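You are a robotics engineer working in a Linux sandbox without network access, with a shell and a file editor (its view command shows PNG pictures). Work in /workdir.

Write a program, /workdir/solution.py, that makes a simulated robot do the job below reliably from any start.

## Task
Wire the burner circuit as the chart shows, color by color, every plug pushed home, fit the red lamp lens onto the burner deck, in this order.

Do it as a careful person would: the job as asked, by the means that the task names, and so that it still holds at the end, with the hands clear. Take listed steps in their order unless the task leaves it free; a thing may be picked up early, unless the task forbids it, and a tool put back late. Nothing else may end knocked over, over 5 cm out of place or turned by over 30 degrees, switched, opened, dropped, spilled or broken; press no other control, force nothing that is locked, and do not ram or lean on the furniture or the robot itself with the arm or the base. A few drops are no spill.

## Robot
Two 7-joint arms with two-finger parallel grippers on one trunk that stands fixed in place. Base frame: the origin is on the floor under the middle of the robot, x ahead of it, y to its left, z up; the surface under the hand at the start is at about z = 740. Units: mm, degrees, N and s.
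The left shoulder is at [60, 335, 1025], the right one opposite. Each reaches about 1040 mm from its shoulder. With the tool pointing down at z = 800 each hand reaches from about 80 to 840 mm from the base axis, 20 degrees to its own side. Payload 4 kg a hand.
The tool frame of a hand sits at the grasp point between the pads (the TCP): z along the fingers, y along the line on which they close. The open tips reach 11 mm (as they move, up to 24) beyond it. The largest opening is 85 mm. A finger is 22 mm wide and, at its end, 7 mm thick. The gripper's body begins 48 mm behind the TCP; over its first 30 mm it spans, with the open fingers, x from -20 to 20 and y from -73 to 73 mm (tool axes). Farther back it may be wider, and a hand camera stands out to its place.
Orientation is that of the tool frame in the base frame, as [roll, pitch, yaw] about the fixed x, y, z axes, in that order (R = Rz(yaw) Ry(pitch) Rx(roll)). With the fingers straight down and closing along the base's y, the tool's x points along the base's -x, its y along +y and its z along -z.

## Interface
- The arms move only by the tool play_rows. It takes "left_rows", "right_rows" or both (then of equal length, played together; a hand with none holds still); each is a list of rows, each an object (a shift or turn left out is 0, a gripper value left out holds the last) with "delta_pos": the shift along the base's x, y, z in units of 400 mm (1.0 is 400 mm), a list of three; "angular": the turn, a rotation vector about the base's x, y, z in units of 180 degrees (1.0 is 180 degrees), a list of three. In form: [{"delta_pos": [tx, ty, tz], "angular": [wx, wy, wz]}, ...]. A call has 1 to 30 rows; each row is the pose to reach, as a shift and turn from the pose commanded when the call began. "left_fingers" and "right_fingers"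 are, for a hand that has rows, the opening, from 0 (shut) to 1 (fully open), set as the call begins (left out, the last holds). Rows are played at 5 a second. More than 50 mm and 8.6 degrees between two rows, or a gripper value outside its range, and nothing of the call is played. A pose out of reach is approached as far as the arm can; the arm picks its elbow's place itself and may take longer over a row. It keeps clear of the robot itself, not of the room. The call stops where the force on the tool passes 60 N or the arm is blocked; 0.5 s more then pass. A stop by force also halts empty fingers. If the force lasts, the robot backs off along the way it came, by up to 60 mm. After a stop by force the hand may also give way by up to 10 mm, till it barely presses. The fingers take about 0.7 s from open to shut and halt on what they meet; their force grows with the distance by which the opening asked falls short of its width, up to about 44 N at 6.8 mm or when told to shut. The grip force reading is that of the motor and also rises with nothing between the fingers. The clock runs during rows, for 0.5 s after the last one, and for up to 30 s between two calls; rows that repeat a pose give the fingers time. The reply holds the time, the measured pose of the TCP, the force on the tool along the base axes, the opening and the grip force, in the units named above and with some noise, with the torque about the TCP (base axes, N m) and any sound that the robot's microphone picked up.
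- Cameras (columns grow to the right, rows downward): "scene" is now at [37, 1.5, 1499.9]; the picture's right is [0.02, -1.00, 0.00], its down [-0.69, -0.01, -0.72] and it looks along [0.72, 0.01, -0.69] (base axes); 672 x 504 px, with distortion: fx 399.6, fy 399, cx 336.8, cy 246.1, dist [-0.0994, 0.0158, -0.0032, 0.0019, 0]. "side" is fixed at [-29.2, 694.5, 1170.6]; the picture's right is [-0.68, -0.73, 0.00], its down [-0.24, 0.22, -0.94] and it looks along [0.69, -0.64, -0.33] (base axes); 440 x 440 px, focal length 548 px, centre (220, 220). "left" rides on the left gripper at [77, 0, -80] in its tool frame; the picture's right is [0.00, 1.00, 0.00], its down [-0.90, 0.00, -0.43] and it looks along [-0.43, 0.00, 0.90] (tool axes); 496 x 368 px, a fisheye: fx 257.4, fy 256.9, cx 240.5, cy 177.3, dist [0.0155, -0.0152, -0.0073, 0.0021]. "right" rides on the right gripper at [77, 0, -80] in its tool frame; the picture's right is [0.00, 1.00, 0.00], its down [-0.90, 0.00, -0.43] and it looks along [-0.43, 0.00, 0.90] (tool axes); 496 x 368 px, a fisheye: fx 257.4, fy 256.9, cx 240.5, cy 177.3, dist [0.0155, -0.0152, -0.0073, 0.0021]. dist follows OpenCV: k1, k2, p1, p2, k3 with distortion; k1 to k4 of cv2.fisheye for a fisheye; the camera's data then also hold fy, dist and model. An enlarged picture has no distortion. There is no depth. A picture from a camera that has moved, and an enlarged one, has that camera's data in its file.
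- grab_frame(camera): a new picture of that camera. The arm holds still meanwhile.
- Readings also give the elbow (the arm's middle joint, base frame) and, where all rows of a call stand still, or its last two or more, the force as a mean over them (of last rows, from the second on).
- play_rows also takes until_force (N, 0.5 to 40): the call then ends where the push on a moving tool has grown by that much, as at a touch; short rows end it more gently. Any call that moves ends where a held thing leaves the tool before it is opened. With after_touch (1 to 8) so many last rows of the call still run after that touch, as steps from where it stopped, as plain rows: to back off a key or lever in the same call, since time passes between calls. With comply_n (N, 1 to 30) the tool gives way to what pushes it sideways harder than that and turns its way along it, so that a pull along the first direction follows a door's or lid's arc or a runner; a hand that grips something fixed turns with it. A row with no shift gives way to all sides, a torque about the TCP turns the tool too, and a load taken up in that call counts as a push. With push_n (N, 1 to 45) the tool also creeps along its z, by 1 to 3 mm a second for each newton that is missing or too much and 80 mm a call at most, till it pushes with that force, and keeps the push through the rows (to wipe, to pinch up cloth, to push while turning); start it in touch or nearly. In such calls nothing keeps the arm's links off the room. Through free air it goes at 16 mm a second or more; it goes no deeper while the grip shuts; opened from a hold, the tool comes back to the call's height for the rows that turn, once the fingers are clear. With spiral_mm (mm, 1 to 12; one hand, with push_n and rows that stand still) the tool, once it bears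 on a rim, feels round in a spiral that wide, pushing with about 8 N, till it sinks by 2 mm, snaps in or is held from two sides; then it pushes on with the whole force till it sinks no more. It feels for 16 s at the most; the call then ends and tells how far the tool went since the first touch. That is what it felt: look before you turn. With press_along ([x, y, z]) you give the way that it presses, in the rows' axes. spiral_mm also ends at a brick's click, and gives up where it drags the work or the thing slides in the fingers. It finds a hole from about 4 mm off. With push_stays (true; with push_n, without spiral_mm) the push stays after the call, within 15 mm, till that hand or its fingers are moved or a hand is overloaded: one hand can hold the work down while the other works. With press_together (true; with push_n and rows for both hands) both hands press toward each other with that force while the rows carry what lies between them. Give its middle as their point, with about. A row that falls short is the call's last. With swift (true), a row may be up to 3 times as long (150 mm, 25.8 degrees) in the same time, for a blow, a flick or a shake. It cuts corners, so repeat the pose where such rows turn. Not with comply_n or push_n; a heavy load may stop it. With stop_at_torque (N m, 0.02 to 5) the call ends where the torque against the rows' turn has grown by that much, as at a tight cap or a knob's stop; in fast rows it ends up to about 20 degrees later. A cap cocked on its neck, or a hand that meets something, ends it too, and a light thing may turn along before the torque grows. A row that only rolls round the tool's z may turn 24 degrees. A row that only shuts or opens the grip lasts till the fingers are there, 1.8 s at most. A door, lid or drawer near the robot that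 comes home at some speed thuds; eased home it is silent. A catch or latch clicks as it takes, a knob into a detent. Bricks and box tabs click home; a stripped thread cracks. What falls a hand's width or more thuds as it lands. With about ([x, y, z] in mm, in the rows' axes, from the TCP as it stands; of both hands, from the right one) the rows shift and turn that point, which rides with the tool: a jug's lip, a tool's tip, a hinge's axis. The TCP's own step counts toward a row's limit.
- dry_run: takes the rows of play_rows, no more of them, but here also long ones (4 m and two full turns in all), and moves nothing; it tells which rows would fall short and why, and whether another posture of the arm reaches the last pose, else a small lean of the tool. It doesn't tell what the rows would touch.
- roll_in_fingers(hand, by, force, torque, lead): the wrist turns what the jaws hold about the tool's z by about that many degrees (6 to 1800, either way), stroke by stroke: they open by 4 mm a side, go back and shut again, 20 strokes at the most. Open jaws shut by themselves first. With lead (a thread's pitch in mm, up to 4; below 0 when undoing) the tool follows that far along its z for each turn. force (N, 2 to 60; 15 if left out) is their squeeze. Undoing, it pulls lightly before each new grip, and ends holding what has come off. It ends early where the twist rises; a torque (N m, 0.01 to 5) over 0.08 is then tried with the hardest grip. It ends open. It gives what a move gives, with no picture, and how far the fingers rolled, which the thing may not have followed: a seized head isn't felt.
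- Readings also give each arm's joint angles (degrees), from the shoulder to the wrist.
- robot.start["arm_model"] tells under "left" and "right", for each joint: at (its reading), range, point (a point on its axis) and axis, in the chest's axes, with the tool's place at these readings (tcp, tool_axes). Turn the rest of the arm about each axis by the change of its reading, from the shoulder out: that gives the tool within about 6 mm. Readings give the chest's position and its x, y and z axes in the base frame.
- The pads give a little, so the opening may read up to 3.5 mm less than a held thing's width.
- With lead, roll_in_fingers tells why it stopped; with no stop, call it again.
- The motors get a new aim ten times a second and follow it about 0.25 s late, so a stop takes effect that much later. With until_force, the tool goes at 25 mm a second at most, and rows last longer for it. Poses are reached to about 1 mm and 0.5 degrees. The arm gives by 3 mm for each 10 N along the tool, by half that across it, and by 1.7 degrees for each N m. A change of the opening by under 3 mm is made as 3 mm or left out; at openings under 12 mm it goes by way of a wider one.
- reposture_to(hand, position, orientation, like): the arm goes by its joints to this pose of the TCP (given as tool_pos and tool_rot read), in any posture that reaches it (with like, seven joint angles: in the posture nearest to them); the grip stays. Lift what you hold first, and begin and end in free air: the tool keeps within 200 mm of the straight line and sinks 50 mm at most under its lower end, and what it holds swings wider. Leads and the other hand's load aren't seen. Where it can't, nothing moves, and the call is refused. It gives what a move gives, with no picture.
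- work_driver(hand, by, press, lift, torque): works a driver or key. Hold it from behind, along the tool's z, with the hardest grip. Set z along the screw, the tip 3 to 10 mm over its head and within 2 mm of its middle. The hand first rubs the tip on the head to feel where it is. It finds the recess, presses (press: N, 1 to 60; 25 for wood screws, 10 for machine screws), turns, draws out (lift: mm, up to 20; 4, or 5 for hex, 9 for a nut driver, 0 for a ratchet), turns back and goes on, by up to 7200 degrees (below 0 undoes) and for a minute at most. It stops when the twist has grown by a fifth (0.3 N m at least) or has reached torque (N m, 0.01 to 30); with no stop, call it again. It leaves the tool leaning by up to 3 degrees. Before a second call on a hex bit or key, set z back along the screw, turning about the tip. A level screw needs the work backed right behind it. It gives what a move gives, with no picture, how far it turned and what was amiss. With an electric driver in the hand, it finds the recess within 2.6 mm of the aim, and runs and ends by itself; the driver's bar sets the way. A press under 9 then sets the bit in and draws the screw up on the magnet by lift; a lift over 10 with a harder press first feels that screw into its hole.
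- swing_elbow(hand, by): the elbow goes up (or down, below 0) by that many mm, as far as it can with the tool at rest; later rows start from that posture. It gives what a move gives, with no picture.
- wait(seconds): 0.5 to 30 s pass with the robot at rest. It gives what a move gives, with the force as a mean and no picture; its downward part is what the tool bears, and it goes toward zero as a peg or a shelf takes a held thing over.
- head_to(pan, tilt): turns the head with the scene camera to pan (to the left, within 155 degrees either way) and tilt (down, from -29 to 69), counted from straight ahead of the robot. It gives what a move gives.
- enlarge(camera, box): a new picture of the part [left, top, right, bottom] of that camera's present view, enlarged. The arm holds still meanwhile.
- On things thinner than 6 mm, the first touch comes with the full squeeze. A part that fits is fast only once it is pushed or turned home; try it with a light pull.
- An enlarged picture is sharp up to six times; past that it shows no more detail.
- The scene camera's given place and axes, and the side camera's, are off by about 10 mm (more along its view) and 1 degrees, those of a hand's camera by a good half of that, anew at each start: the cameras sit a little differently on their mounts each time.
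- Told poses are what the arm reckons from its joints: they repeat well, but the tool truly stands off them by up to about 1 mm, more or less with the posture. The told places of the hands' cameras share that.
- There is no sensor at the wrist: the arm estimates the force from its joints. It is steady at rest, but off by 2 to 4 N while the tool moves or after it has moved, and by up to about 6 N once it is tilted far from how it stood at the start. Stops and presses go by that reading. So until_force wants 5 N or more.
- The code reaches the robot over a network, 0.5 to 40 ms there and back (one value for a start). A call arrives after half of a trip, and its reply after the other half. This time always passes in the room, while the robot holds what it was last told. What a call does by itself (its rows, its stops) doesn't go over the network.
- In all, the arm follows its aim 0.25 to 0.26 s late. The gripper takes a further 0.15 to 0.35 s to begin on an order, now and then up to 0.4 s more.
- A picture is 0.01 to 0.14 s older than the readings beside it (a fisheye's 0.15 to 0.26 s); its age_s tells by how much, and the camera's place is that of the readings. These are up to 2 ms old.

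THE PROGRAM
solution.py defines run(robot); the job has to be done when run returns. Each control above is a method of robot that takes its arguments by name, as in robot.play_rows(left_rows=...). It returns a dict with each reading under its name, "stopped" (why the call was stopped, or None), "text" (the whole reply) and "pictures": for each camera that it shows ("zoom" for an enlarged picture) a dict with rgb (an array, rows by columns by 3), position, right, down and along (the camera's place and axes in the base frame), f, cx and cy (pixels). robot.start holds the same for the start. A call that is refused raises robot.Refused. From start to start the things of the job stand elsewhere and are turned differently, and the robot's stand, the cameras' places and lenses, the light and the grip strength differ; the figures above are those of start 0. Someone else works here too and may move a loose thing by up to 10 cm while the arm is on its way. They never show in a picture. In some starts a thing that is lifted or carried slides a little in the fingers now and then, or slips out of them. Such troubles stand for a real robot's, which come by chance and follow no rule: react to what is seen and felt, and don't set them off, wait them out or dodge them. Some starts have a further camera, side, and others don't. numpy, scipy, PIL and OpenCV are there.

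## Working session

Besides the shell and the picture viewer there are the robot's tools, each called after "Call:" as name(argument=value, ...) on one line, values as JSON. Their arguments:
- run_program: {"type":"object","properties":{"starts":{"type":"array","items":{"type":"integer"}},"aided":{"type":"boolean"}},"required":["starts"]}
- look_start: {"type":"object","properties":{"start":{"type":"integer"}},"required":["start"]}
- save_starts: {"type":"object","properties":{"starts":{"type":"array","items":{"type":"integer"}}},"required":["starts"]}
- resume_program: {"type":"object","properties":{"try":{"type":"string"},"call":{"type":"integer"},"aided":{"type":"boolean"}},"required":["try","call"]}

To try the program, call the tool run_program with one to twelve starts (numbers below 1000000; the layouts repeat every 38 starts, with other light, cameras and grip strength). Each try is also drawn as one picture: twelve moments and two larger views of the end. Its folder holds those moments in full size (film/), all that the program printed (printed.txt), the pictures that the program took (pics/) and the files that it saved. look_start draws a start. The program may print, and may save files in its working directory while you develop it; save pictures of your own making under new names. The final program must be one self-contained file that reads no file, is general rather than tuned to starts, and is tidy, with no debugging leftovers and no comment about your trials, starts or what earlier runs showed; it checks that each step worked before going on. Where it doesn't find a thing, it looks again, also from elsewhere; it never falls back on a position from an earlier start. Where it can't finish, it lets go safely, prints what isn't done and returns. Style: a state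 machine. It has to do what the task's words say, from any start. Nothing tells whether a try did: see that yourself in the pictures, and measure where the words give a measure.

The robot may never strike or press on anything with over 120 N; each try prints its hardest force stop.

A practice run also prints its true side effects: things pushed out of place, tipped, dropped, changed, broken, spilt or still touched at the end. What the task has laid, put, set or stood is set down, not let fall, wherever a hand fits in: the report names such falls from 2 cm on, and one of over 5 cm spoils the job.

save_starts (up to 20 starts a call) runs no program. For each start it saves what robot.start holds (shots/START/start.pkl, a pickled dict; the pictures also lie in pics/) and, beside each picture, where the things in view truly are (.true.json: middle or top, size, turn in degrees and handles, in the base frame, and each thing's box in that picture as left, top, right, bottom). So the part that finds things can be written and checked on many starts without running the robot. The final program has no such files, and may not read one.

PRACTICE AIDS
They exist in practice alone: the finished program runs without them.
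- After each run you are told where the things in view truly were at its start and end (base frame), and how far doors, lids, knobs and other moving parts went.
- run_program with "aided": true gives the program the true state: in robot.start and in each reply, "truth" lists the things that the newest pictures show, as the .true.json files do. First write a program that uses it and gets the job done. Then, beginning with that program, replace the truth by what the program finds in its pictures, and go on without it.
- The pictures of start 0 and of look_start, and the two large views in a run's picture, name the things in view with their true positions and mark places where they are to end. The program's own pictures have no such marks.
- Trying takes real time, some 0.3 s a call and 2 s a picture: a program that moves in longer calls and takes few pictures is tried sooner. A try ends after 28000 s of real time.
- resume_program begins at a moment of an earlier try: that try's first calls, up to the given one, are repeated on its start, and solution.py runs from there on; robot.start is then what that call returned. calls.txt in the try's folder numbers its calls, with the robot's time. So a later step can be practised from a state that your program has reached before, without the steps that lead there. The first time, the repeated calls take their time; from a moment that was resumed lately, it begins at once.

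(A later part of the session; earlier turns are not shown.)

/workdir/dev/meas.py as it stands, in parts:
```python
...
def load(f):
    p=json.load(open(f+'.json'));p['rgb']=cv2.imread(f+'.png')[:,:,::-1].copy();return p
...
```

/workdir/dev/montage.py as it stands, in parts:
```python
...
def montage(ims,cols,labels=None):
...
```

```bash
cd /workdir && cat dev/ba0.py dev/meas.py dev/montage.py dev/last.py; ls shots/0 shots/0/pics; cat shots/0/pics/000_scene.true.json | head -120
```

```text
import sys; sys.path.insert(0,'dev')
from base import *
from scipy.optimize import least_squares
o=pickle.load(open('runs/004_start0/cal.pkl','rb'))
def cam(p): return np.array(p['position']),np.array([p['right'],p['down'],p['along']]).T
def proj(p,X,d=np.zeros(6)):
    t,R=cam(p); t=t+R@d[:3]; R=R@Rot.from_rotvec(d[3:]).as_matrix()
    q=(X-t)@R
    return q[...,:2]/q[...,2:]*p['f']+[p['cx'],p['cy']]
def back(p,uv,z):
    t,R=cam(p); r=R@V((uv[0]-p['cx'])/p['f'],(uv[1]-p['cy'])/p['f'],1); return t+r*(z-t[2])/r[2]
names='sL1 sL2 wL1 wL2 wP wH1 wH2 lP eH1 eH2'.split()
uv=np.array([(387,317),(392,247),(289,280),(290,226),(244,280),(199,280),(197,226),(205,364),(111,310),(107,258)])/0.9738
X=np.array([back(o[0][3],u,785) for u in uv])
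def refine(p,u,X,rad):
    g=cv2.cvtColor(p['rgb'],cv2.COLOR_RGB2GRAY).astype(np.float32)
    s=6
    # rectified patch
    n=int(rad*s)+5*s
    a=np.arange(-n,n+1)/s
    G=np.stack(list(np.meshgrid(a,a))+[np.zeros((len(a),len(a)))],-1)+X
    m=proj(p,G)-proj(p,X)+u
    P=cv2.remap(g,m[...,0].astype(np.float32),m[...,1].astype(np.float32),cv2.INTER_CUBIC)
    b=np.arange(-20,21)/s; r=np.hypot(*np.meshgrid(b,b))
    T=cv2.GaussianBlur((r>2.1).astype(np.float32),(0,0),2)
    C=cv2.matchTemplate(P,T,cv2.TM_CCOEFF_NORMED,mask=(r<2.9).astype(np.float32))
    C=np.nan_to_num(C)
    _,v,_,(x,y)=cv2.minMaxLoc(C)
    return m[y+20,x+20],v
D={'left':np.zeros(6),'right':np.zeros(6)}
for it,rad in enumerate((9,6,3,1)):
    obs=[]
    for i,(h,_,_,p) in enumerate(o):
        for k in range(10):
            u=proj(p,X[k],D[h])
            if min(u)<15 or max(u)>480: continue
            u2,v=refine(p,u,X[k],rad)
            if v>.8: obs.append((i,k,u2))
    def res(x):
        Y=x[:30].reshape(10,3);d={'left':x[30:36],'right':x[36:42]}
        return np.concatenate([proj(o[i][3],Y[k],d[o[i][0]])-u for i,k,u in obs])
    s=least_squares(res,np.r_[X.ravel(),D['left'],D['right']],loss='cauchy',f_scale=1.5)
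    X=s.x[:30].reshape(10,3);D={'left':s.x[30:36],'right':s.x[36:]}
    print(len(obs),np.median(abs(s.fun)),np.percentile(abs(s.fun),90))
for n,x in zip(names,X): print(n,(x-[648,-5,0]).round(2))
for h in D: print(h,D[h][:3].round(2),np.degrees(D[h][3:]).round(2))
r=s.fun.reshape(-1,2)
for i in range(16): print(i,np.median([r[j] for j,ob in enumerate(obs) if ob[0]==i],axis=0).round(2),sum(ob[0]==i for ob in obs))
pickle.dump((X,D),open('dev/ba0.pkl','wb'))
import sys; sys.path.insert(0,'dev')
from base import *
import json
X,D=pickle.load(open('dev/ba0.pkl','rb'))
def load(f):
    p=json.load(open(f+'.json'));p['rgb']=cv2.imread(f+'.png')[:,:,::-1].copy();return p
def cam(p): return np.array(p['position']),np.array([p['right'],p['down'],p['along']]).T
def proj(p,X,d=np.zeros(6)):
    t,R=cam(p); t=t+R@d[:3]; R=R@Rot.from_rotvec(d[3:]).as_matrix()
    q=(X-t)@R
    return q[...,:2]/q[...,2:]*p['f']+[p['cx'],p['cy']]
def ortho(p,d,x0,x1,y0,y1,z,s,grid=10):
    xs=np.arange(x1,x0,-1/s);ys=np.arange(y1,y0,-1/s)
    G=np.stack([*np.meshgrid(xs,ys,indexing='ij'),np.full((len(xs),len(ys)),z)],-1)
    m=proj(p,G,d).astype(np.float32)
    I=cv2.remap(p['rgb'],m[...,0],m[...,1],cv2.INTER_CUBIC)[:,:,::-1].copy()
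    for x in range(int(x0)//grid*grid,int(x1)+1,grid):
        r=int((x1-x)*s);cv2.line(I,(0,r),(12,r),(0,255,255));cv2.putText(I,str(x),(12,r+4),0,.35,(0,255,255))
    for y in range(int(y0)//grid*grid,int(y1)+1,grid):
        r=int((y1-y)*s);cv2.line(I,(r,0),(r,12),(0,255,255));cv2.putText(I,str(y),(r-10,22),0,.35,(0,255,255))
    return I
if __name__=='__main__':
    from montage import montage
    o=pickle.load(open('runs/004_start0/cal.pkl','rb'))
    a=ortho(load('runs/003_start0/pics/019_zoom'),D['left'],620,700,180,260,745.5,10)
    b=ortho(o[0][3],D['left'],540,740,-60,200,779,3,20)
    c=ortho(load('runs/003_start0/pics/022_zoom'),D['right'],410,470,-220,-150,756,10)
    d=ortho(o[4][3],D['left'],670,740,10,90,779,10)
    cv2.imwrite('view/a.png',montage([a,b,c,d],2))
import sys,cv2,numpy as np
def montage(ims,cols,labels=None):
    h=max(i.shape[0] for i in ims);w=max(i.shape[1] for i in ims)
    rows=(len(ims)+cols-1)//cols
    M=np.zeros((rows*h,cols*w,3),np.uint8)
    for k,i in enumerate(ims):
        i=i.copy()
        if labels: cv2.putText(i,str(labels[k]),(4,16),0,0.55,(0,255,255),2)
        M[(k//cols)*h:(k//cols)*h+i.shape[0],(k%cols)*w:(k%cols)*w+i.shape[1]]=i
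    return M
import sys,glob,os; sys.path.insert(0,'dev')
from montage import *
d=sorted(glob.glob('runs/*'))[-1] if len(sys.argv)<2 or sys.argv[1]=='-' else glob.glob('runs/'+sys.argv[1]+'*')[0]
fs=[f for f in sorted(glob.glob(d+'/pics/*.png')) if not os.path.basename(f).startswith('000')]
a,b=(int(sys.argv[2]),int(sys.argv[3])) if len(sys.argv)>3 else (0,len(fs))
fs=fs[a:b]
S=int(sys.argv[4]) if len(sys.argv)>4 else 400
ims=[]
for f in fs:
    i=cv2.imread(f);k=S/max(i.shape);ims.append(cv2.resize(i,None,fx=k,fy=k,interpolation=cv2.INTER_AREA))
cv2.imwrite('view/a.png',montage(ims,min(len(ims),2000//S),[os.path.basename(f)[:-4] for f in fs]));print(d,len(fs))
shots/0:
pics
start.pkl

shots/0/pics:
000_left.json
000_left.png
000_left.true.json
000_right.json
000_right.png
000_right.true.json
000_scene.json
000_scene.png
000_scene.true.json
000_side.json
000_side.png
000_side.true.json
{"time_s": 0.0, "things": [{"name": "black wire", "centre": [826.0, 325.0, 743.0], "corners": [[784.0, 267.0, 745.0], [826.0, 254.0, 745.0], [857.0, 369.0, 742.0], [827.0, 381.0, 742.0]], "top_z": 745.0, "box": [214, 229, 251, 249]}, {"name": "black bullet plug", "centre": [778.0, 247.0, 745.0], "size": [11.0, 11.0, 46.0], "yaw": 157.0, "tilt": 90, "foot_top_z": [740.0, 751.0], "box": [243, 248, 258, 254]}, {"name": "black bullet plug", "centre": [820.0, 234.0, 745.0], "size": [11.0, 11.0, 46.0], "yaw": -13.0, "tilt": 90, "foot_top_z": [740.0, 751.0], "box": [251, 238, 258, 242]}, {"name": "red wire", "centre": [657.0, 303.0, 743.0], "corners": [[638.0, 354.0, 742.0], [638.0, 235.0, 745.0], [682.0, 237.0, 745.0], [668.0, 357.0, 742.0]], "top_z": 745.0, "box": [196, 277, 247, 295]}, {"name": "red bullet plug", "centre": [639.0, 214.0, 745.0], "size": [11.0, 11.0, 46.0], "yaw": 179.0, "tilt":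 90, "foot_top_z": [740.0, 751.0], "box": [245, 289, 263, 294]}, {"name": "red bullet plug", "centre": [683.0, 216.0, 745.0], "size": [11.0, 11.0, 46.0], "yaw": 12.0, "tilt": 90, "foot_top_z": [740.0, 751.0], "box": [247, 276, 266, 280]}, {"name": "orange wire", "centre": [504.0, 259.0, 743.0], "corners": [[448.0, 214.0, 745.0], [485.0, 190.0, 745.0], [544.0, 293.0, 742.0], [513.0, 310.0, 742.0]], "top_z": 745.0, "box": [201, 323, 252, 362]}, {"name": "orange bullet plug", "centre": [437.0, 197.0, 745.0], "size": [11.0, 11.0, 46.0], "yaw": -26.0, "tilt": 90, "foot_top_z": [740.0, 751.0], "box": [236, 360, 254, 373]}, {"name": "orange bullet plug", "centre": [474.0, 173.0, 745.0], "size": [11.0, 11.0, 46.0], "yaw": -30.0, "tilt": 90, "foot_top_z": [740.0, 751.0], "box": [251, 346, 268, 358]}, {"name": "yellow wire", "centre": [729.0, -335.0, 743.0], "corners": [[694.0, -272.0, 745.0], [724.0, -392.0, 742.0], [757.0, -383.0, 742.0], [737.0, -264.0, 745.0]], "top_z": 745.0, "box": [447, 265, 497, 282]}, {"name": "yellow bullet plug", "centre": [690.0, -252.0, 745.0], "size": [11.0, 11.0, 46.0], "yaw": 15.0, "tilt": 90, "foot_top_z": [740.0, 751.0], "box": [436, 280, 454, 286]}, {"name": "yellow bullet plug", "centre": [733.0, -243.0, 745.0], "size": [11.0, 11.0, 46.0], "yaw": 15.0, "tilt": 90, "foot_top_z": [740.0, 751.0], "box": [430, 267, 447, 272]}, {"name": "blue wire", "centre": [611.0, -397.0, 743.0], "corners": [[580.0, -333.0, 745.0], [601.0, -449.0, 742.0], [636.0, -447.0, 742.0], [624.0, -327.0, 745.0]], "top_z": 745.0, "box": [481, 299, 533, 320]}, {"name": "blue bullet plug", "centre": [578.0, -312.0, 745.0], "size": [11.0, 11.0, 46.0], "yaw": 171.0, "tilt": 90, "foot_top_z": [740.0, 751.0], "box": [468, 317, 487, 322]}, {"name": "blue bullet plug", "centre": [621.0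, -307.0, 745.0], "size": [11.0, 11.0, 46.0], "yaw": 19.0, "tilt": 90, "foot_top_z": [740.0, 751.0], "box": [462, 302, 481, 308]}, {"name": "burner deck", "centre": [648.0, -5.0, 764.0], "size": [390.0, 190.0, 48.0], "yaw": -90.0, "tilt": 0, "foot_top_z": [740.0, 788.0], "box": [258, 259, 431, 329]}]}
```

```bash
cd /workdir && cat > dev/v9.py <<'E'
import sys,pickle; sys.path.insert(0,'dev')
from montage import *
S=pickle.load(open('runs/009_start0/shots.pkl','rb'))
for i,s in enumerate(S): print(i,s[0],s[1],s[2]['rgb'].shape,end='; ')
sel=[int(a) for a in sys.argv[1:]]
ims=[cv2.resize(S[i][2]['rgb'][:,:,::-1],(496,int(496*S[i][2]['rgb'].shape[0]/S[i][2]['rgb'].shape[1])))[:496] for i in sel]
cv2.imwrite('view/a.png',montage(ims,4,[f'{i} {S[i][0]} {S[i][1]}' for i in sel]))
E
python dev/v9.py 1 2 3 4 5 6 7 8 9 10 11 12 13 14 15 16
```

```text
0 find scene (504, 672, 3); 1 table black left (496, 496, 3); 2 table black left (496, 496, 3); 3 hang black right (496, 496, 3); 4 hang black scene (506, 672, 3); 5 hang black left (368, 496, 3); 6 hang black right (496, 496, 3); 7 hang black right (496, 496, 3); 8 held black right (496, 496, 3); 9 hang black left (496, 496, 3); 10 hang black scene (506, 672, 3); 11 hang black right (368, 496, 3); 12 hang black left (496, 496, 3); 13 hang black left (496, 496, 3); 14 held black left (496, 496, 3); 15 both black left (496, 496, 3); 16 both black right (496, 496, 3); 17 socket black left (496, 496, 3); 18 socket black right (496, 496, 3); 19 done scene (506, 672, 3); 20 find scene (504, 672, 3); 21 table red left (496, 496, 3); 22 table red left (496, 496, 3); 23 hang red right (496, 496, 3); 24 hang red scene (506, 672, 3); 25 hang red left (368, 496, 3); 26 hang red right (496, 496, 3); 27 hang red right (496, 496, 3); 28 held red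 right (496, 496, 3); 29 hang red left (496, 496, 3); 30 hang red scene (506, 672, 3); 31 hang red right (368, 496, 3); 32 hang red left (496, 496, 3); 33 hang red left (496, 496, 3); 34 held red left (496, 496, 3); 35 both red left (496, 496, 3); 36 both red right (496, 496, 3); 37 socket red left (496, 496, 3); 38 socket red right (496, 496, 3); 39 done scene (506, 672, 3); 40 find scene (504, 672, 3); 41 table orange left (496, 496, 3); 42 table orange left (496, 496, 3); 43 hang orange right (496, 496, 3); 44 hang orange scene (506, 672, 3); 45 hang orange left (368, 496, 3); 46 hang orange right (496, 496, 3); 47 hang orange right (496, 496, 3); 48 held orange right (496, 496, 3); 49 hang orange left (496, 496, 3); 50 hang orange scene (506, 672, 3); 51 hang orange right (368, 496, 3); 52 hang orange left (496, 496, 3); 53 hang orange left (496, 496, 3); 54 held orange left (496, 496, 3); 55 both orange left (496, 496, 3); 56 both orange right (496, 496, 3); 57 socket orange right (496, 496, 3); 58 socket orange left (496, 496, 3); 59 done scene (506, 672, 3); 60 find scene (504, 672, 3); 61 table yellow right (496, 496, 3); 62 table yellow right (496, 496, 3); 63 hang yellow left (496, 496, 3); 64 hang yellow scene (506, 672, 3); 65 hang yellow right (368, 496, 3); 66 hang yellow left (496, 496, 3); 67 hang yellow left (496, 496, 3); 68 held yellow left (496, 496, 3); 69 hang yellow right (496, 496, 3); 70 hang yellow scene (506, 672, 3); 71 hang yellow left (368, 496, 3); 72 hang yellow right (496, 496, 3); 73 hang yellow right (496, 496, 3); 74 held yellow right (496, 496, 3); 75 both yellow left (496, 496, 3); 76 both yellow right (496, 496, 3); 77 socket yellow right (496, 496, 3); 78 socket yellow left (496, 496, 3); 79 done scene (506, 672, 3); 80 find scene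 (504, 672, 3); 81 table blue right (496, 496, 3); 82 table blue right (496, 496, 3); 83 hang blue left (496, 496, 3); 84 hang blue scene (506, 672, 3); 85 hang blue right (368, 496, 3); 86 hang blue left (496, 496, 3); 87 hang blue left (496, 496, 3); 88 held blue left (496, 496, 3); 89 hang blue right (496, 496, 3); 90 hang blue scene (506, 672, 3); 91 hang blue left (368, 496, 3); 92 hang blue right (496, 496, 3); 93 hang blue right (496, 496, 3); 94 held blue right (496, 496, 3); 95 both blue left (496, 496, 3); 96 both blue right (496, 496, 3); 97 socket blue right (496, 496, 3); 98 socket blue left (496, 496, 3); 99 done scene (506, 672, 3); 
```

View /workdir/view/a.png

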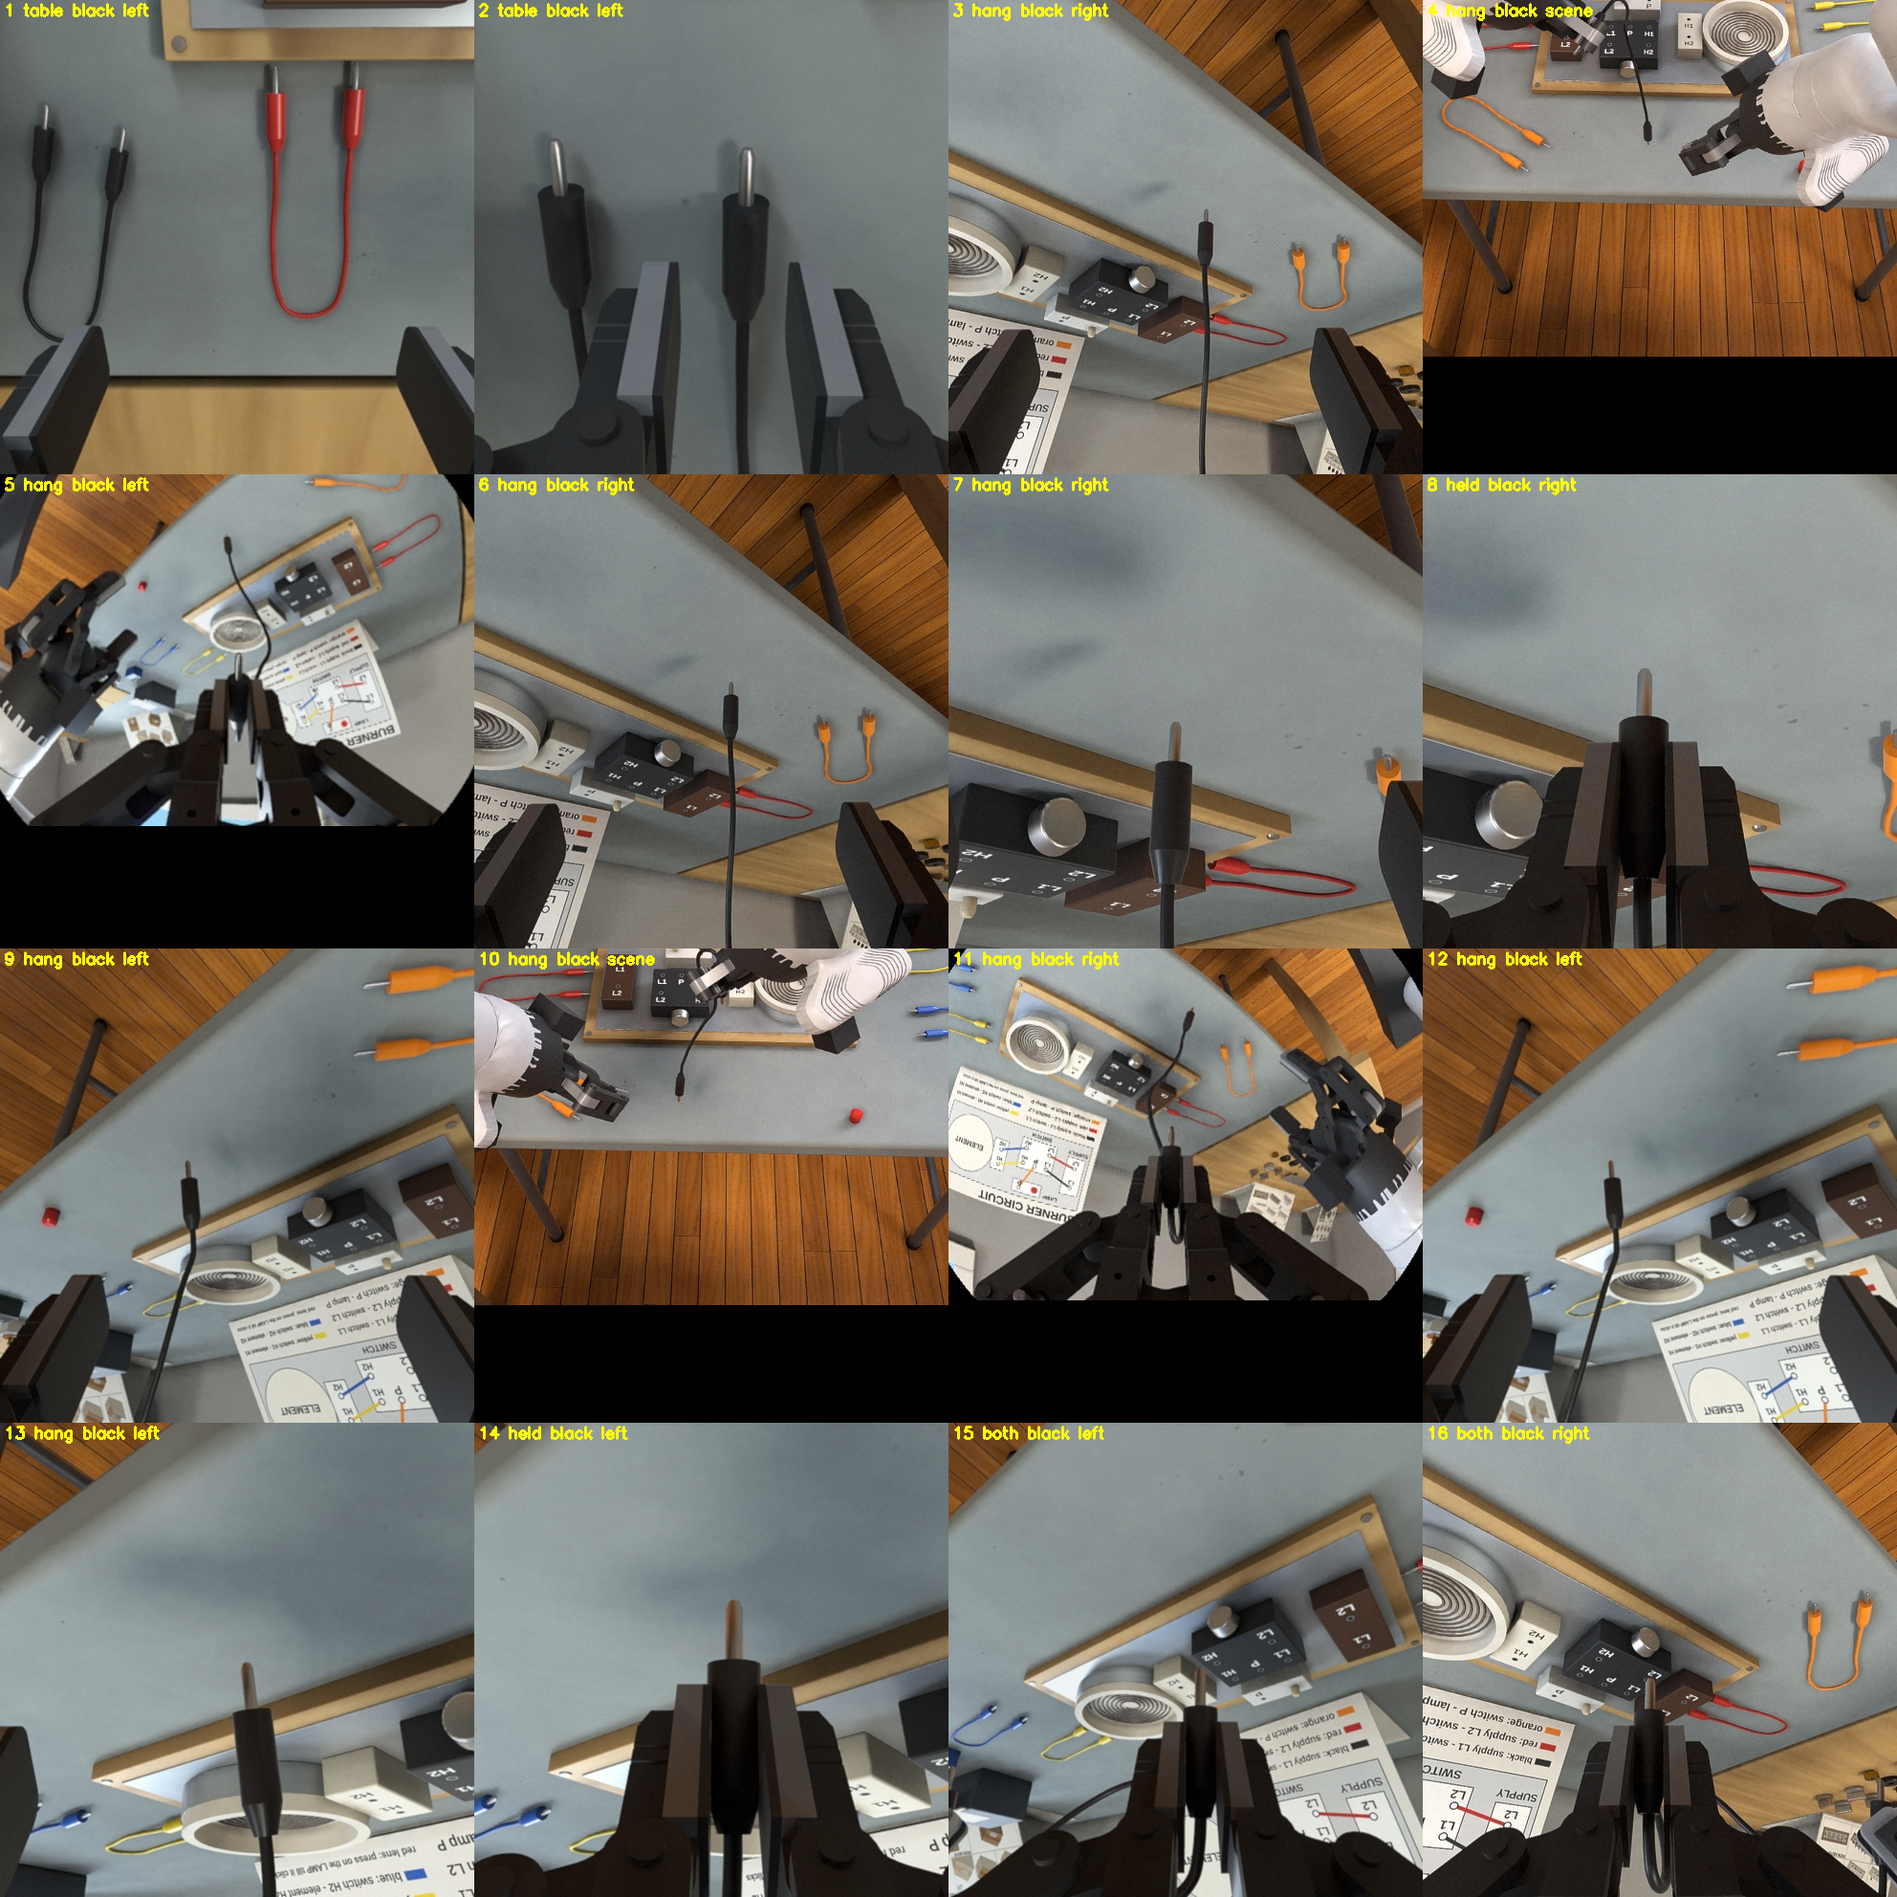

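View /workdir/start0/pics/000_scene.png

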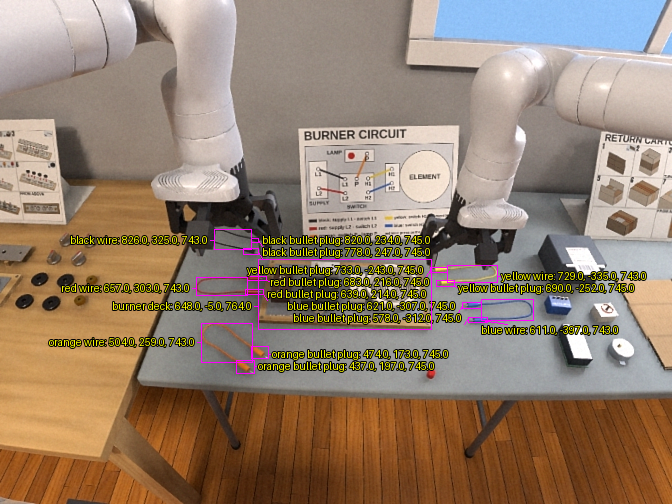

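```bash
cd /workdir && cat > dev/col.py <<'E'
import sys,pickle,json,colorsys; sys.path.insert(0,'dev')
import numpy as np,cv2
from montage import montage
out={}
for s in range(38):
    st=pickle.load(open(f'shots/{s}/start.pkl','rb'))
    for cam,p in st['pictures'].items():
        T=json.load(open(f'shots/{s}/pics/000_{cam}.true.json'))['things']
        for t in T:
            if 'plug' in t['name'] or 'lens' in t['name']:
                l,u,r,b=t['box'];P=p['rgb'][u:b+1,l:r+1].reshape(-1,3).astype(float)
                if len(P)<60: continue
                c=t['name'].split()[0]+('L' if 'lens' in t['name'] else '')
                if c=='black': k=np.argsort(P.sum(1))[:len(P)//7];bg=np.median(P[np.argsort(-P.sum(1))[:len(P)//3]],0)
                else: k=np.argsort(-(P.max(1)-P.min(1)))[:len(P)//7];bg=np.median(P[np.argsort(P.max(1)-P.min(1))[:len(P)//4]],0)
                out.setdefault(c,[]).append((*colorsys.rgb_to_hsv(*np.median(P[k],0)),*colorsys.rgb_to_hsv(*bg)))
np.set_printoptions(suppress=True,precision=2,linewidth=150)
for c,v in out.items():
    v=np.array(v);v[:,0]=(v[:,0]*360+60)%360-60;v[:,3]*=360
    print(c,len(v));print(np.percentile(v,[1,10,50,90,99],axis=0))
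ims=[]
for s in range(0,38,2):
    st=pickle.load(open(f'shots/{s}/start.pkl','rb'));ims.append(st['pictures']['left' if s%4 else 'right']['rgb'][::,::,::-1])
cv2.imwrite('view/a.png',cv2.resize(montage(ims,5),None,fx=.7,fy=.7,interpolation=cv2.INTER_AREA))
print({k:(v if k!='rgb' else 0) for k,v in st['pictures']['left'].items()})
E
python dev/col.py
```

```text
Traceback (most recent call last):
  File "/workdir/dev/col.py", line 11, in <module>
    l,u,r,b=t['box'];P=p['rgb'][u:b+1,l:r+1].reshape(-1,3).astype(float)
            ~^^^^^^^
KeyError: 'box'
```

View /workdir/view/a.png

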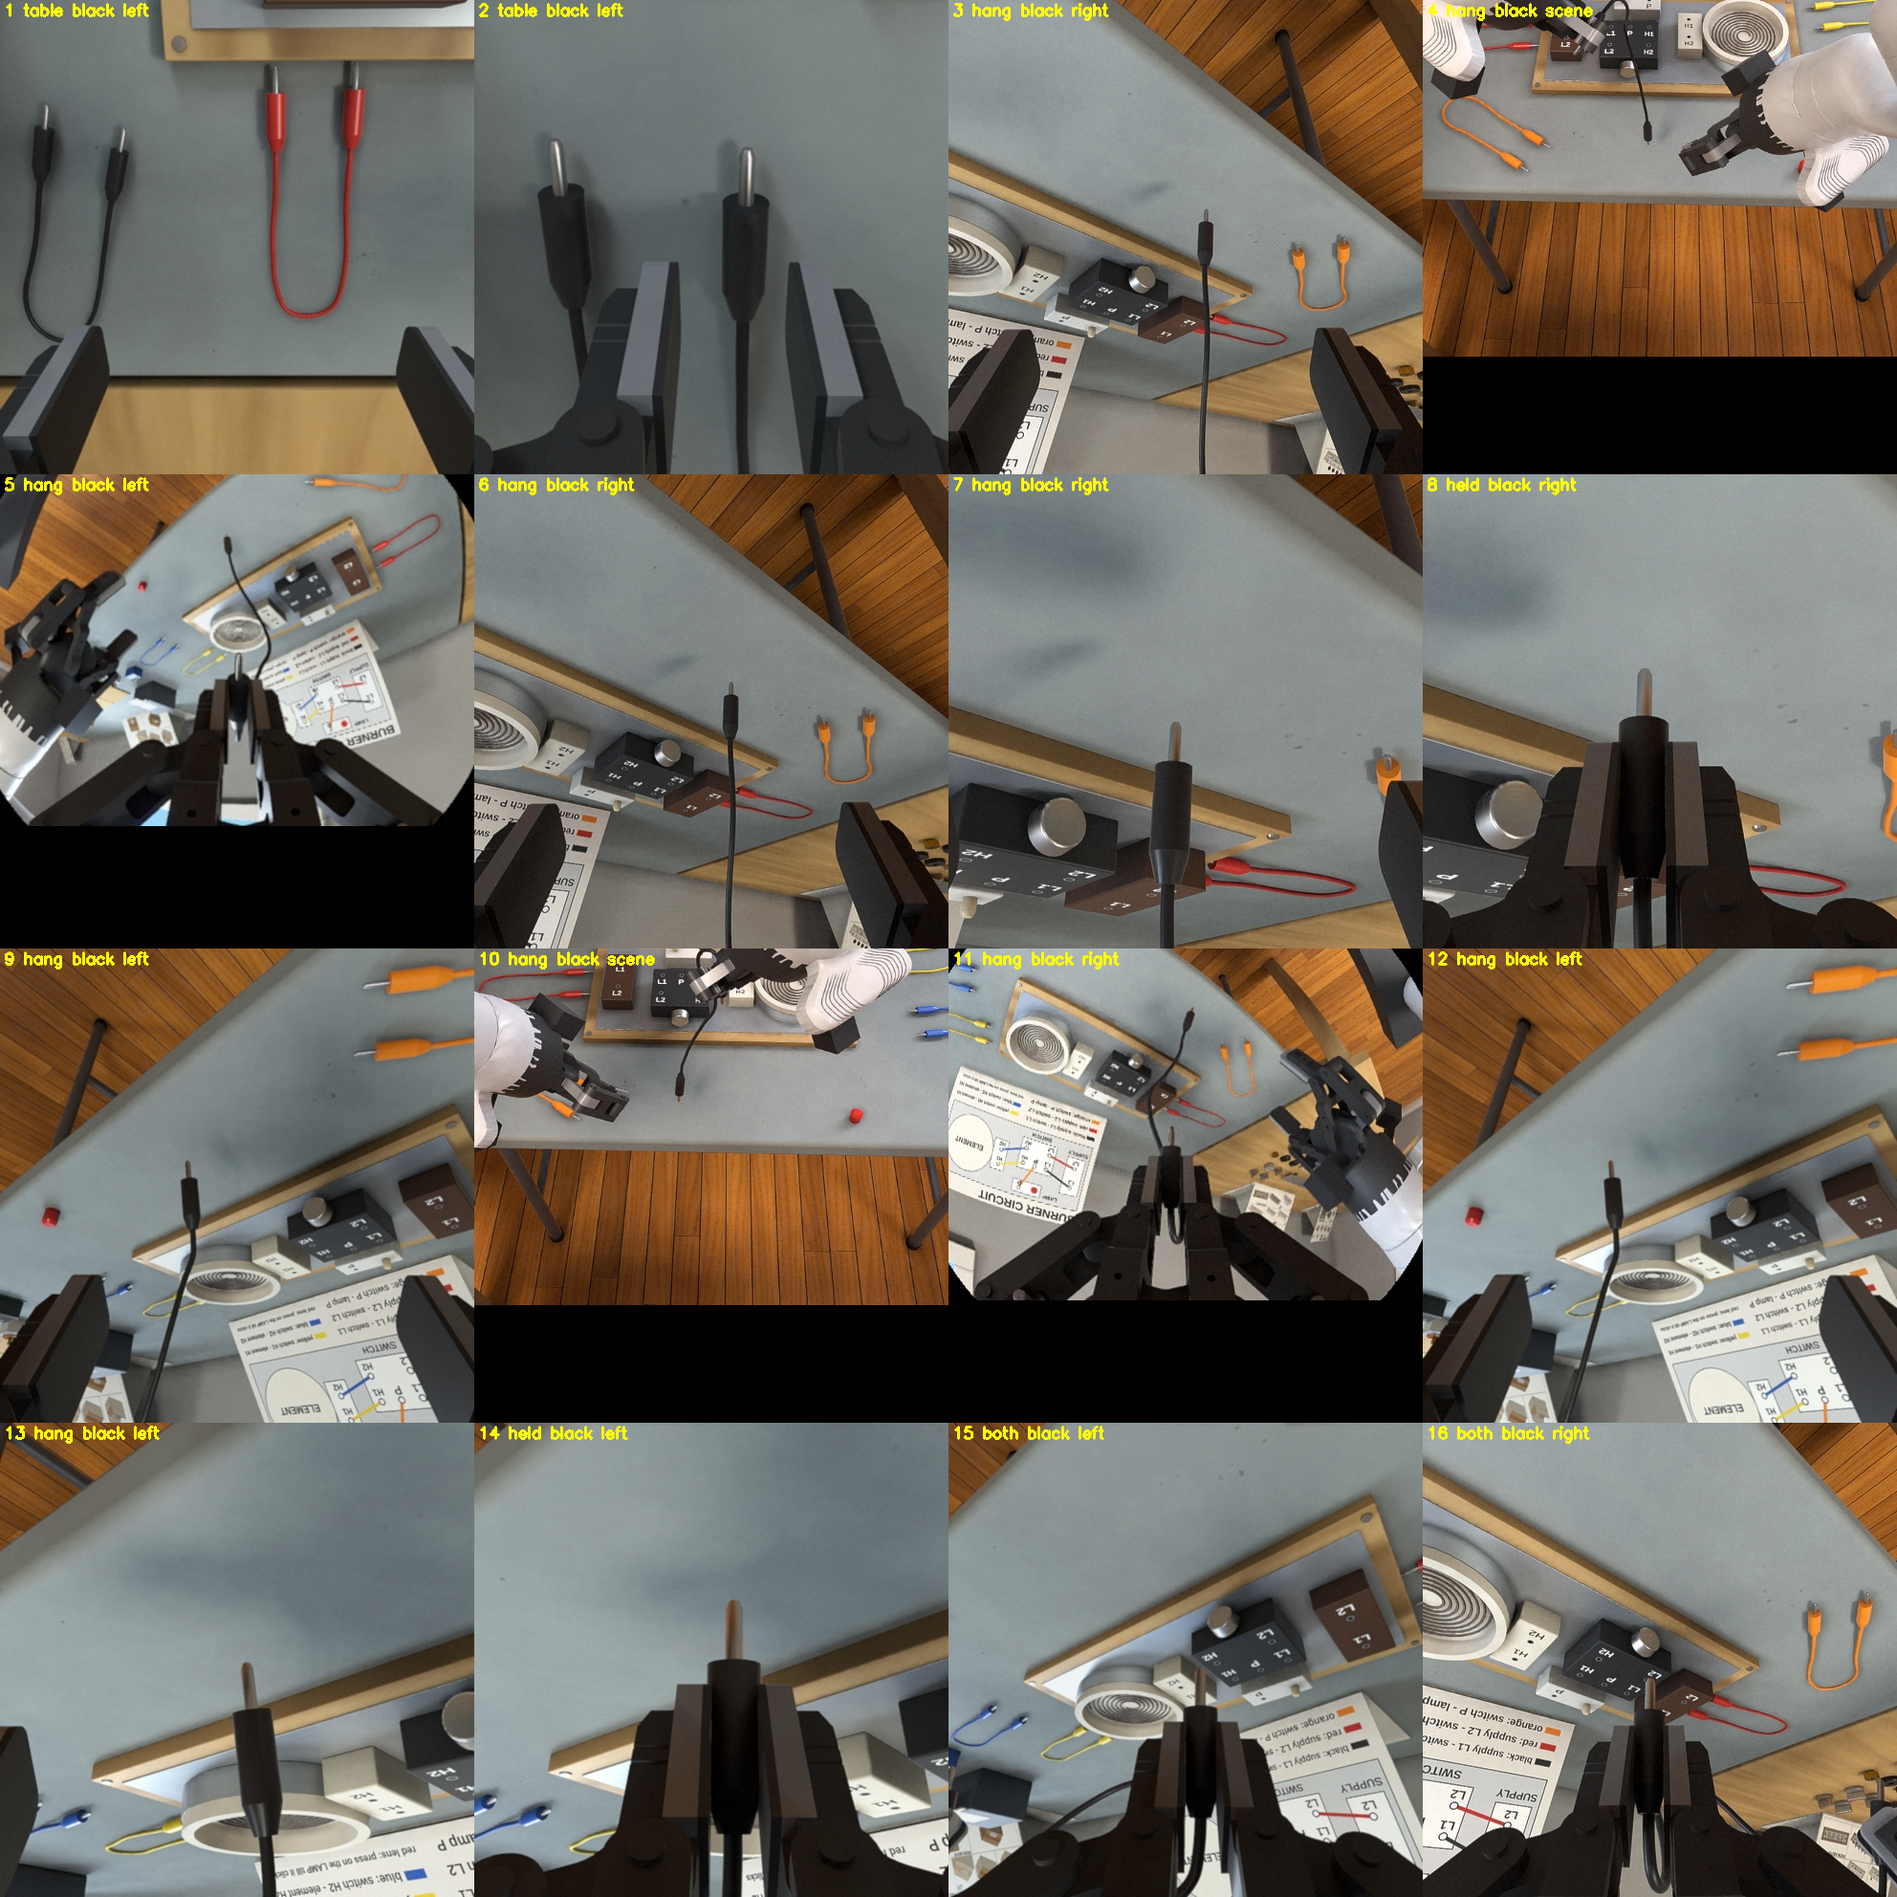

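```bash
cd /workdir && sed -i "s/if 'plug' in t\['name'\] or 'lens' in t\['name'\]:/if 'box' in t and ('plug' in t['name'] or 'lens' in t['name']):/" dev/col.py && python dev/col.py
```

```text
black 291
[[-40.5    0.    14.45  30.     0.02  75.65]
 [  0.     0.02  23.    51.43   0.02  89.  ]
 [ 48.     0.06  36.   132.     0.04 107.  ]
 [193.33   0.16  48.   180.     0.07 127.  ]
 [242.     0.4   56.   204.47   0.16 141.2 ]]
red 296
[[  0.     0.57 120.95   0.     0.    78.88]
 [  1.53   0.61 140.5   30.     0.02  92.  ]
 [  2.91   0.67 165.    84.     0.03 110.  ]
 [  3.98   0.72 197.5  180.     0.09 132.  ]
 [  5.03   0.74 232.15 323.28   0.2  153.1 ]]
orange 293
[[ 22.39   0.6  148.    18.4    0.    74.46]
 [ 24.44   0.67 175.1   40.     0.02  95.1 ]
 [ 26.81   0.74 207.   105.     0.03 113.5 ]
 [ 28.75   0.78 241.4  180.     0.06 133.9 ]
 [ 30.43   0.81 255.   210.     0.2  157.36]]
yellow 266
[[ 35.22   0.37 143.85  31.65   0.02  89.95]
 [ 48.62   0.48 199.    68.04   0.03 119.  ]
 [ 51.39   0.61 228.25 147.14   0.05 140.25]
 [ 55.     0.68 254.   175.27   0.08 157.75]
 [ 57.72   0.75 255.   190.32   0.18 171.68]]
blue 267
[[ 34.64   0.3  134.15   0.     0.01  35.64]
 [218.97   0.5  159.8  100.     0.02 121.  ]
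 [220.31   0.58 191.5  186.     0.05 143.5 ]
 [221.62   0.65 223.   204.     0.1  162.  ]
 [223.88   0.72 242.67 245.1    0.2  178.34]]
{'position': array([ 434.8,  182. , 1091.8]), 'right': array([0., 1., 0.]), 'down': array([ 0.9 , -0.  ,  0.43]), 'along': array([ 0.43,  0.  , -0.9 ]), 'f': 257.4, 'cx': 240.5, 'cy': 177.3, 'fy': 256.9, 'dist': array([ 0.02, -0.02, -0.01,  0.  ]), 'model': 'fisheye', 'age_s': 0.22, 'rgb': 0}
```

```bash
cd /workdir && cat > /tmp/a.py <<'E'
import pickle,numpy as np
np.set_printoptions(suppress=True,precision=4,linewidth=170)
S=pickle.load(open('runs/009_start0/shots.pkl','rb'))
for i in (0,4,19,3,7,11,5):
    tag,cam,p,T,P=S[i]
    R=np.array([p['right'],p['down'],p['along']]).T
    if cam!='scene':
        t,Rt=P[cam]; print(i,cam,Rt.T@(p['position']-t),(Rt.T@R).T.ravel(),p['f'],p['cx'],p['cy'],p.keys())
    else: print(i,cam,p['position'],R.T.ravel(),p['f'],p['cx'],p['cy'],p.get('dist'))
for i in (7,8,13,14,17,18): print(i,[ (t['centre'],t['tilt'],t['yaw']) for t in S[i][3] if 'black bullet' in t['name']])
E
python /tmp/a.py; sed -n 1,40p runs/009_start0/calls.txt; grep -n "push\|shoulder\|since" runs/009_start0/log.txt | cut -c1-420 | head -24
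```

```text
0 scene [  24.9   -0.1 1483.2] [-0.0009 -1.      0.     -0.8184  0.0007 -0.5746  0.5746 -0.0005 -0.8184] 399.6 336.8 246.1 [-0.0994  0.0158 -0.0032  0.0019  0.    ]
4 scene [  24.8   -0.  1483.2] [-0.0009 -1.      0.     -0.8185  0.0007 -0.5746  0.5746 -0.0005 -0.8185] 897.5 338.4 149.7 None
19 scene [  24.8   -0.1 1483.2] [-0.001  -1.      0.     -0.8185  0.0008 -0.5746  0.5746 -0.0006 -0.8185] 1242.8 342.4 461.8 None
3 right [ 76.498   -0.366  -79.6162] [ 0.0013  1.      0.0017 -0.9027  0.0019 -0.4302 -0.4302 -0.0009  0.9027] 408.1 248.9 253.1 dict_keys(['position', 'right', 'down', 'along', 'f', 'cx', 'cy', 'age_s', 'rgb'])
7 right [ 76.641   -0.0961 -79.6983] [ 0.0006  1.      0.0014 -0.9028  0.0011 -0.4301 -0.4301 -0.0011  0.9027] 635.6 249.3 180.9 dict_keys(['position', 'right', 'down', 'along', 'f', 'cx', 'cy', 'age_s', 'rgb'])
11 right [ 76.7421  -0.3899 -79.7572] [ 0.0005  0.9999  0.0012 -0.9028  0.001  -0.4301 -0.4302 -0.0009  0.9027] 257.4 240.5 177.3 dict_keys(['position', 'right', 'down', 'along', 'f', 'cx', 'cy', 'fy', 'dist', 'model', 'age_s', 'rgb'])
5 left [ 76.8127  -0.235  -80.5911] [-0.0001  1.      0.0005 -0.9022  0.0002 -0.4313 -0.4313 -0.0006  0.9023] 257.4 240.5 177.3 dict_keys(['position', 'right', 'down', 'along', 'f', 'cx', 'cy', 'fy', 'dist', 'model', 'age_s', 'rgb'])
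7 [([404.0, 72.0, 1044.0], 60, -27.0), ([451.0, 20.0, 801.0], 6, 119.0)]
8 [([404.0, 72.0, 1044.0], 60, -27.0), ([451.0, 20.0, 801.0], 5, 119.0)]
13 [([429.0, 44.0, 822.0], 17, -153.0), ([403.0, -3.0, 1042.0], 5, 118.0)]
14 [([429.0, 44.0, 822.0], 15, -154.0), ([403.0, -2.0, 1042.0], 6, 118.0)]
17 [([671.0, 143.0, 809.0], 15, -149.0), ([642.0, -8.0, 867.0], 5, 118.0)]
18 [([647.0, 256.0, 753.0], 59, -133.0), ([646.0, 80.0, 813.0], 5, 117.0)]
1 5.0 s reposture_to
2 9.1 s reposture_to
3 10.2 s head_to
4 10.2 s grab_frame
5 15.5 s reposture_to
6 15.5 s enlarge
7 17.1 s play_rows
8 17.1 s enlarge
9 18.8 s play_rows
10 20.5 s play_rows
11 21.6 s play_rows
12 23.9 s play_rows
13 28.3 s reposture_to
14 30.8 s wait
15 32.9 s play_rows
16 32.9 s enlarge
17 33.0 s enlarge
18 33.0 s grab_frame
19 33.0 s enlarge
20 34.2 s wait
21 34.2 s enlarge
22 35.5 s play_rows
23 35.5 s enlarge
24 37.4 s play_rows
25 38.9 s play_rows
26 40.8 s play_rows
27 40.8 s enlarge
28 40.8 s enlarge
29 42.5 s play_rows
30 44.5 s play_rows
31 44.5 s enlarge
32 46.2 s play_rows
33 47.5 s play_rows
34 50.0 s wait
35 50.9 s play_rows
36 50.9 s enlarge
37 50.9 s enlarge
38 50.9 s grab_frame
39 50.9 s enlarge
40 52.1 s wait
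45:83.4 left move [665.8 146.7 830.5] err [  7.5  -2.2 -13.7] F [0.6, 0.2, 6.0] w 10.1 [-25  75 -80  94  95  54 141] {'the left tool went since the first touch': '[7.3, -2.5, -3.8]'}
46:shoulder [ 7.7 -1.8  8.3]
52:103.4 right move [640.6  74.8 834.5] err [  4.1   2.2 -14.9] F [0.4, -1.2, -2.0] w 10.4 [  0  76 -77  83  98  55 131] {'the right tool went since the first touch': '[3.8, 2.5, -6.3]', 'stopped in row 4 (right hand)': 'it sank and bears again, or is held from two sides; the commanded pose is now the measured one'}
53:shoulder [4.8 3.6 7.5]
102:183.4 left move [620.8 146.7 830.5] err [  5.4   0.2 -12.9] F [-0.7, -0.6, 0.2] w 10.4 [-29  74 -81 104  98  54 134] {'the left tool went since the first touch': '[5.3, 0.8, -4.5]', 'stopped in row 4 (left hand)': 'it sank and bears again, or is held from two sides; the commanded pose is now the measured one'}
103:shoulder [ 5.5 -0.5  9.3]
109:201.2 right move [607.3  74.8 834.5] err [  3.3   2.7 -15.5] F [-0.5, 1.3, -1.9] w 10.4 [  0  75 -77  88 100  57 125] {'the right tool went since the first touch': '[3.4, 3.1, -6.5]', 'stopped in row 4 (right hand)': 'it sank and bears again, or is held from two sides; the commanded pose is now the measured one'}
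110:shoulder [3.8 3.5 6.8]
159:276.1 right move [698.4  21.9 830.5] err [  3.7   0.5 -17.4] F [-2.2, 1.9, -2.0] w 10.4 [ -5  79 -79  77  95  54 144] {'the right tool went since the first touch': '[3.7, 0.4, -9.0]', 'stopped in row 4 (right hand)': 'it sank and bears again, or is held from two sides; the commanded pose is now the measured one'}
160:shoulder [4.5 1.5 5. ]
166:300.7 left move [638.9  51.  834.5] err [  5.1   1.  -13.8] F [-1.6, -0.4, 0.7] w 10.4 [  7  63 -58  89  94  67  74] {'the left tool went since the first touch': '[5.5, 0.7, -4.4]', 'stopped in row 4 (left hand)': 'it sank and bears again, or is held from two sides; the commanded pose is now the measured one'}
167:shoulder [6.7 1.7 8.7]
216:386.1 right move [661.3 -37.  830.5] err [ 0.4  7.3 -8.6] F [-3.4, -1.3, 5.4] w 10.4 [-12  72 -74  88  90  51 140] {'the right tool went since the first touch': '[0.6, 7.0, -0.1]'}
217:shoulder [ 0.3  7.3 13.4]
223:402.5 left move [638.8  24.9 834.5] err [  4.7   0.5 -14.6] F [-0.5, -1.6, -2.7] w 10.4 [  3  66 -64  89  97  66  85] {'the left tool went since the first touch': '[4.5, -0.1, -5.2]', 'stopped in row 4 (left hand)': 'it sank and bears again, or is held from two sides; the commanded pose is now the measured one'}
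224:shoulder [5.2 0.3 7.6]
273:485.5 right move [627.9 -37.  830.5] err [  4.9   1.3 -13.2] F [4.0, 4.0, 3.9] w 10.4 [-14  71 -74  96  95  48 132] {'the right tool went since the first touch': '[5.2, 1.0, -4.1]'}
274:shoulder [5.4 2.1 9.1]
280:498.7 left move [605.6  25.6 834.5] err [ -0.4  -0.2 -23.4] F [-1.2, -1.2, -1.5] w 10.4 [  2  66 -66  99 104  67  79] {'the left tool went since the first touch': '[-1.7, -0.3, -13.5]', 'heard': 'snap', 'stopped in row 4 (left hand)': 'it sank and bears again, or is held from two sides; the commanded pose is now the measured one'}
281:shoulder [ 1.5 -0.  -0.9]
```

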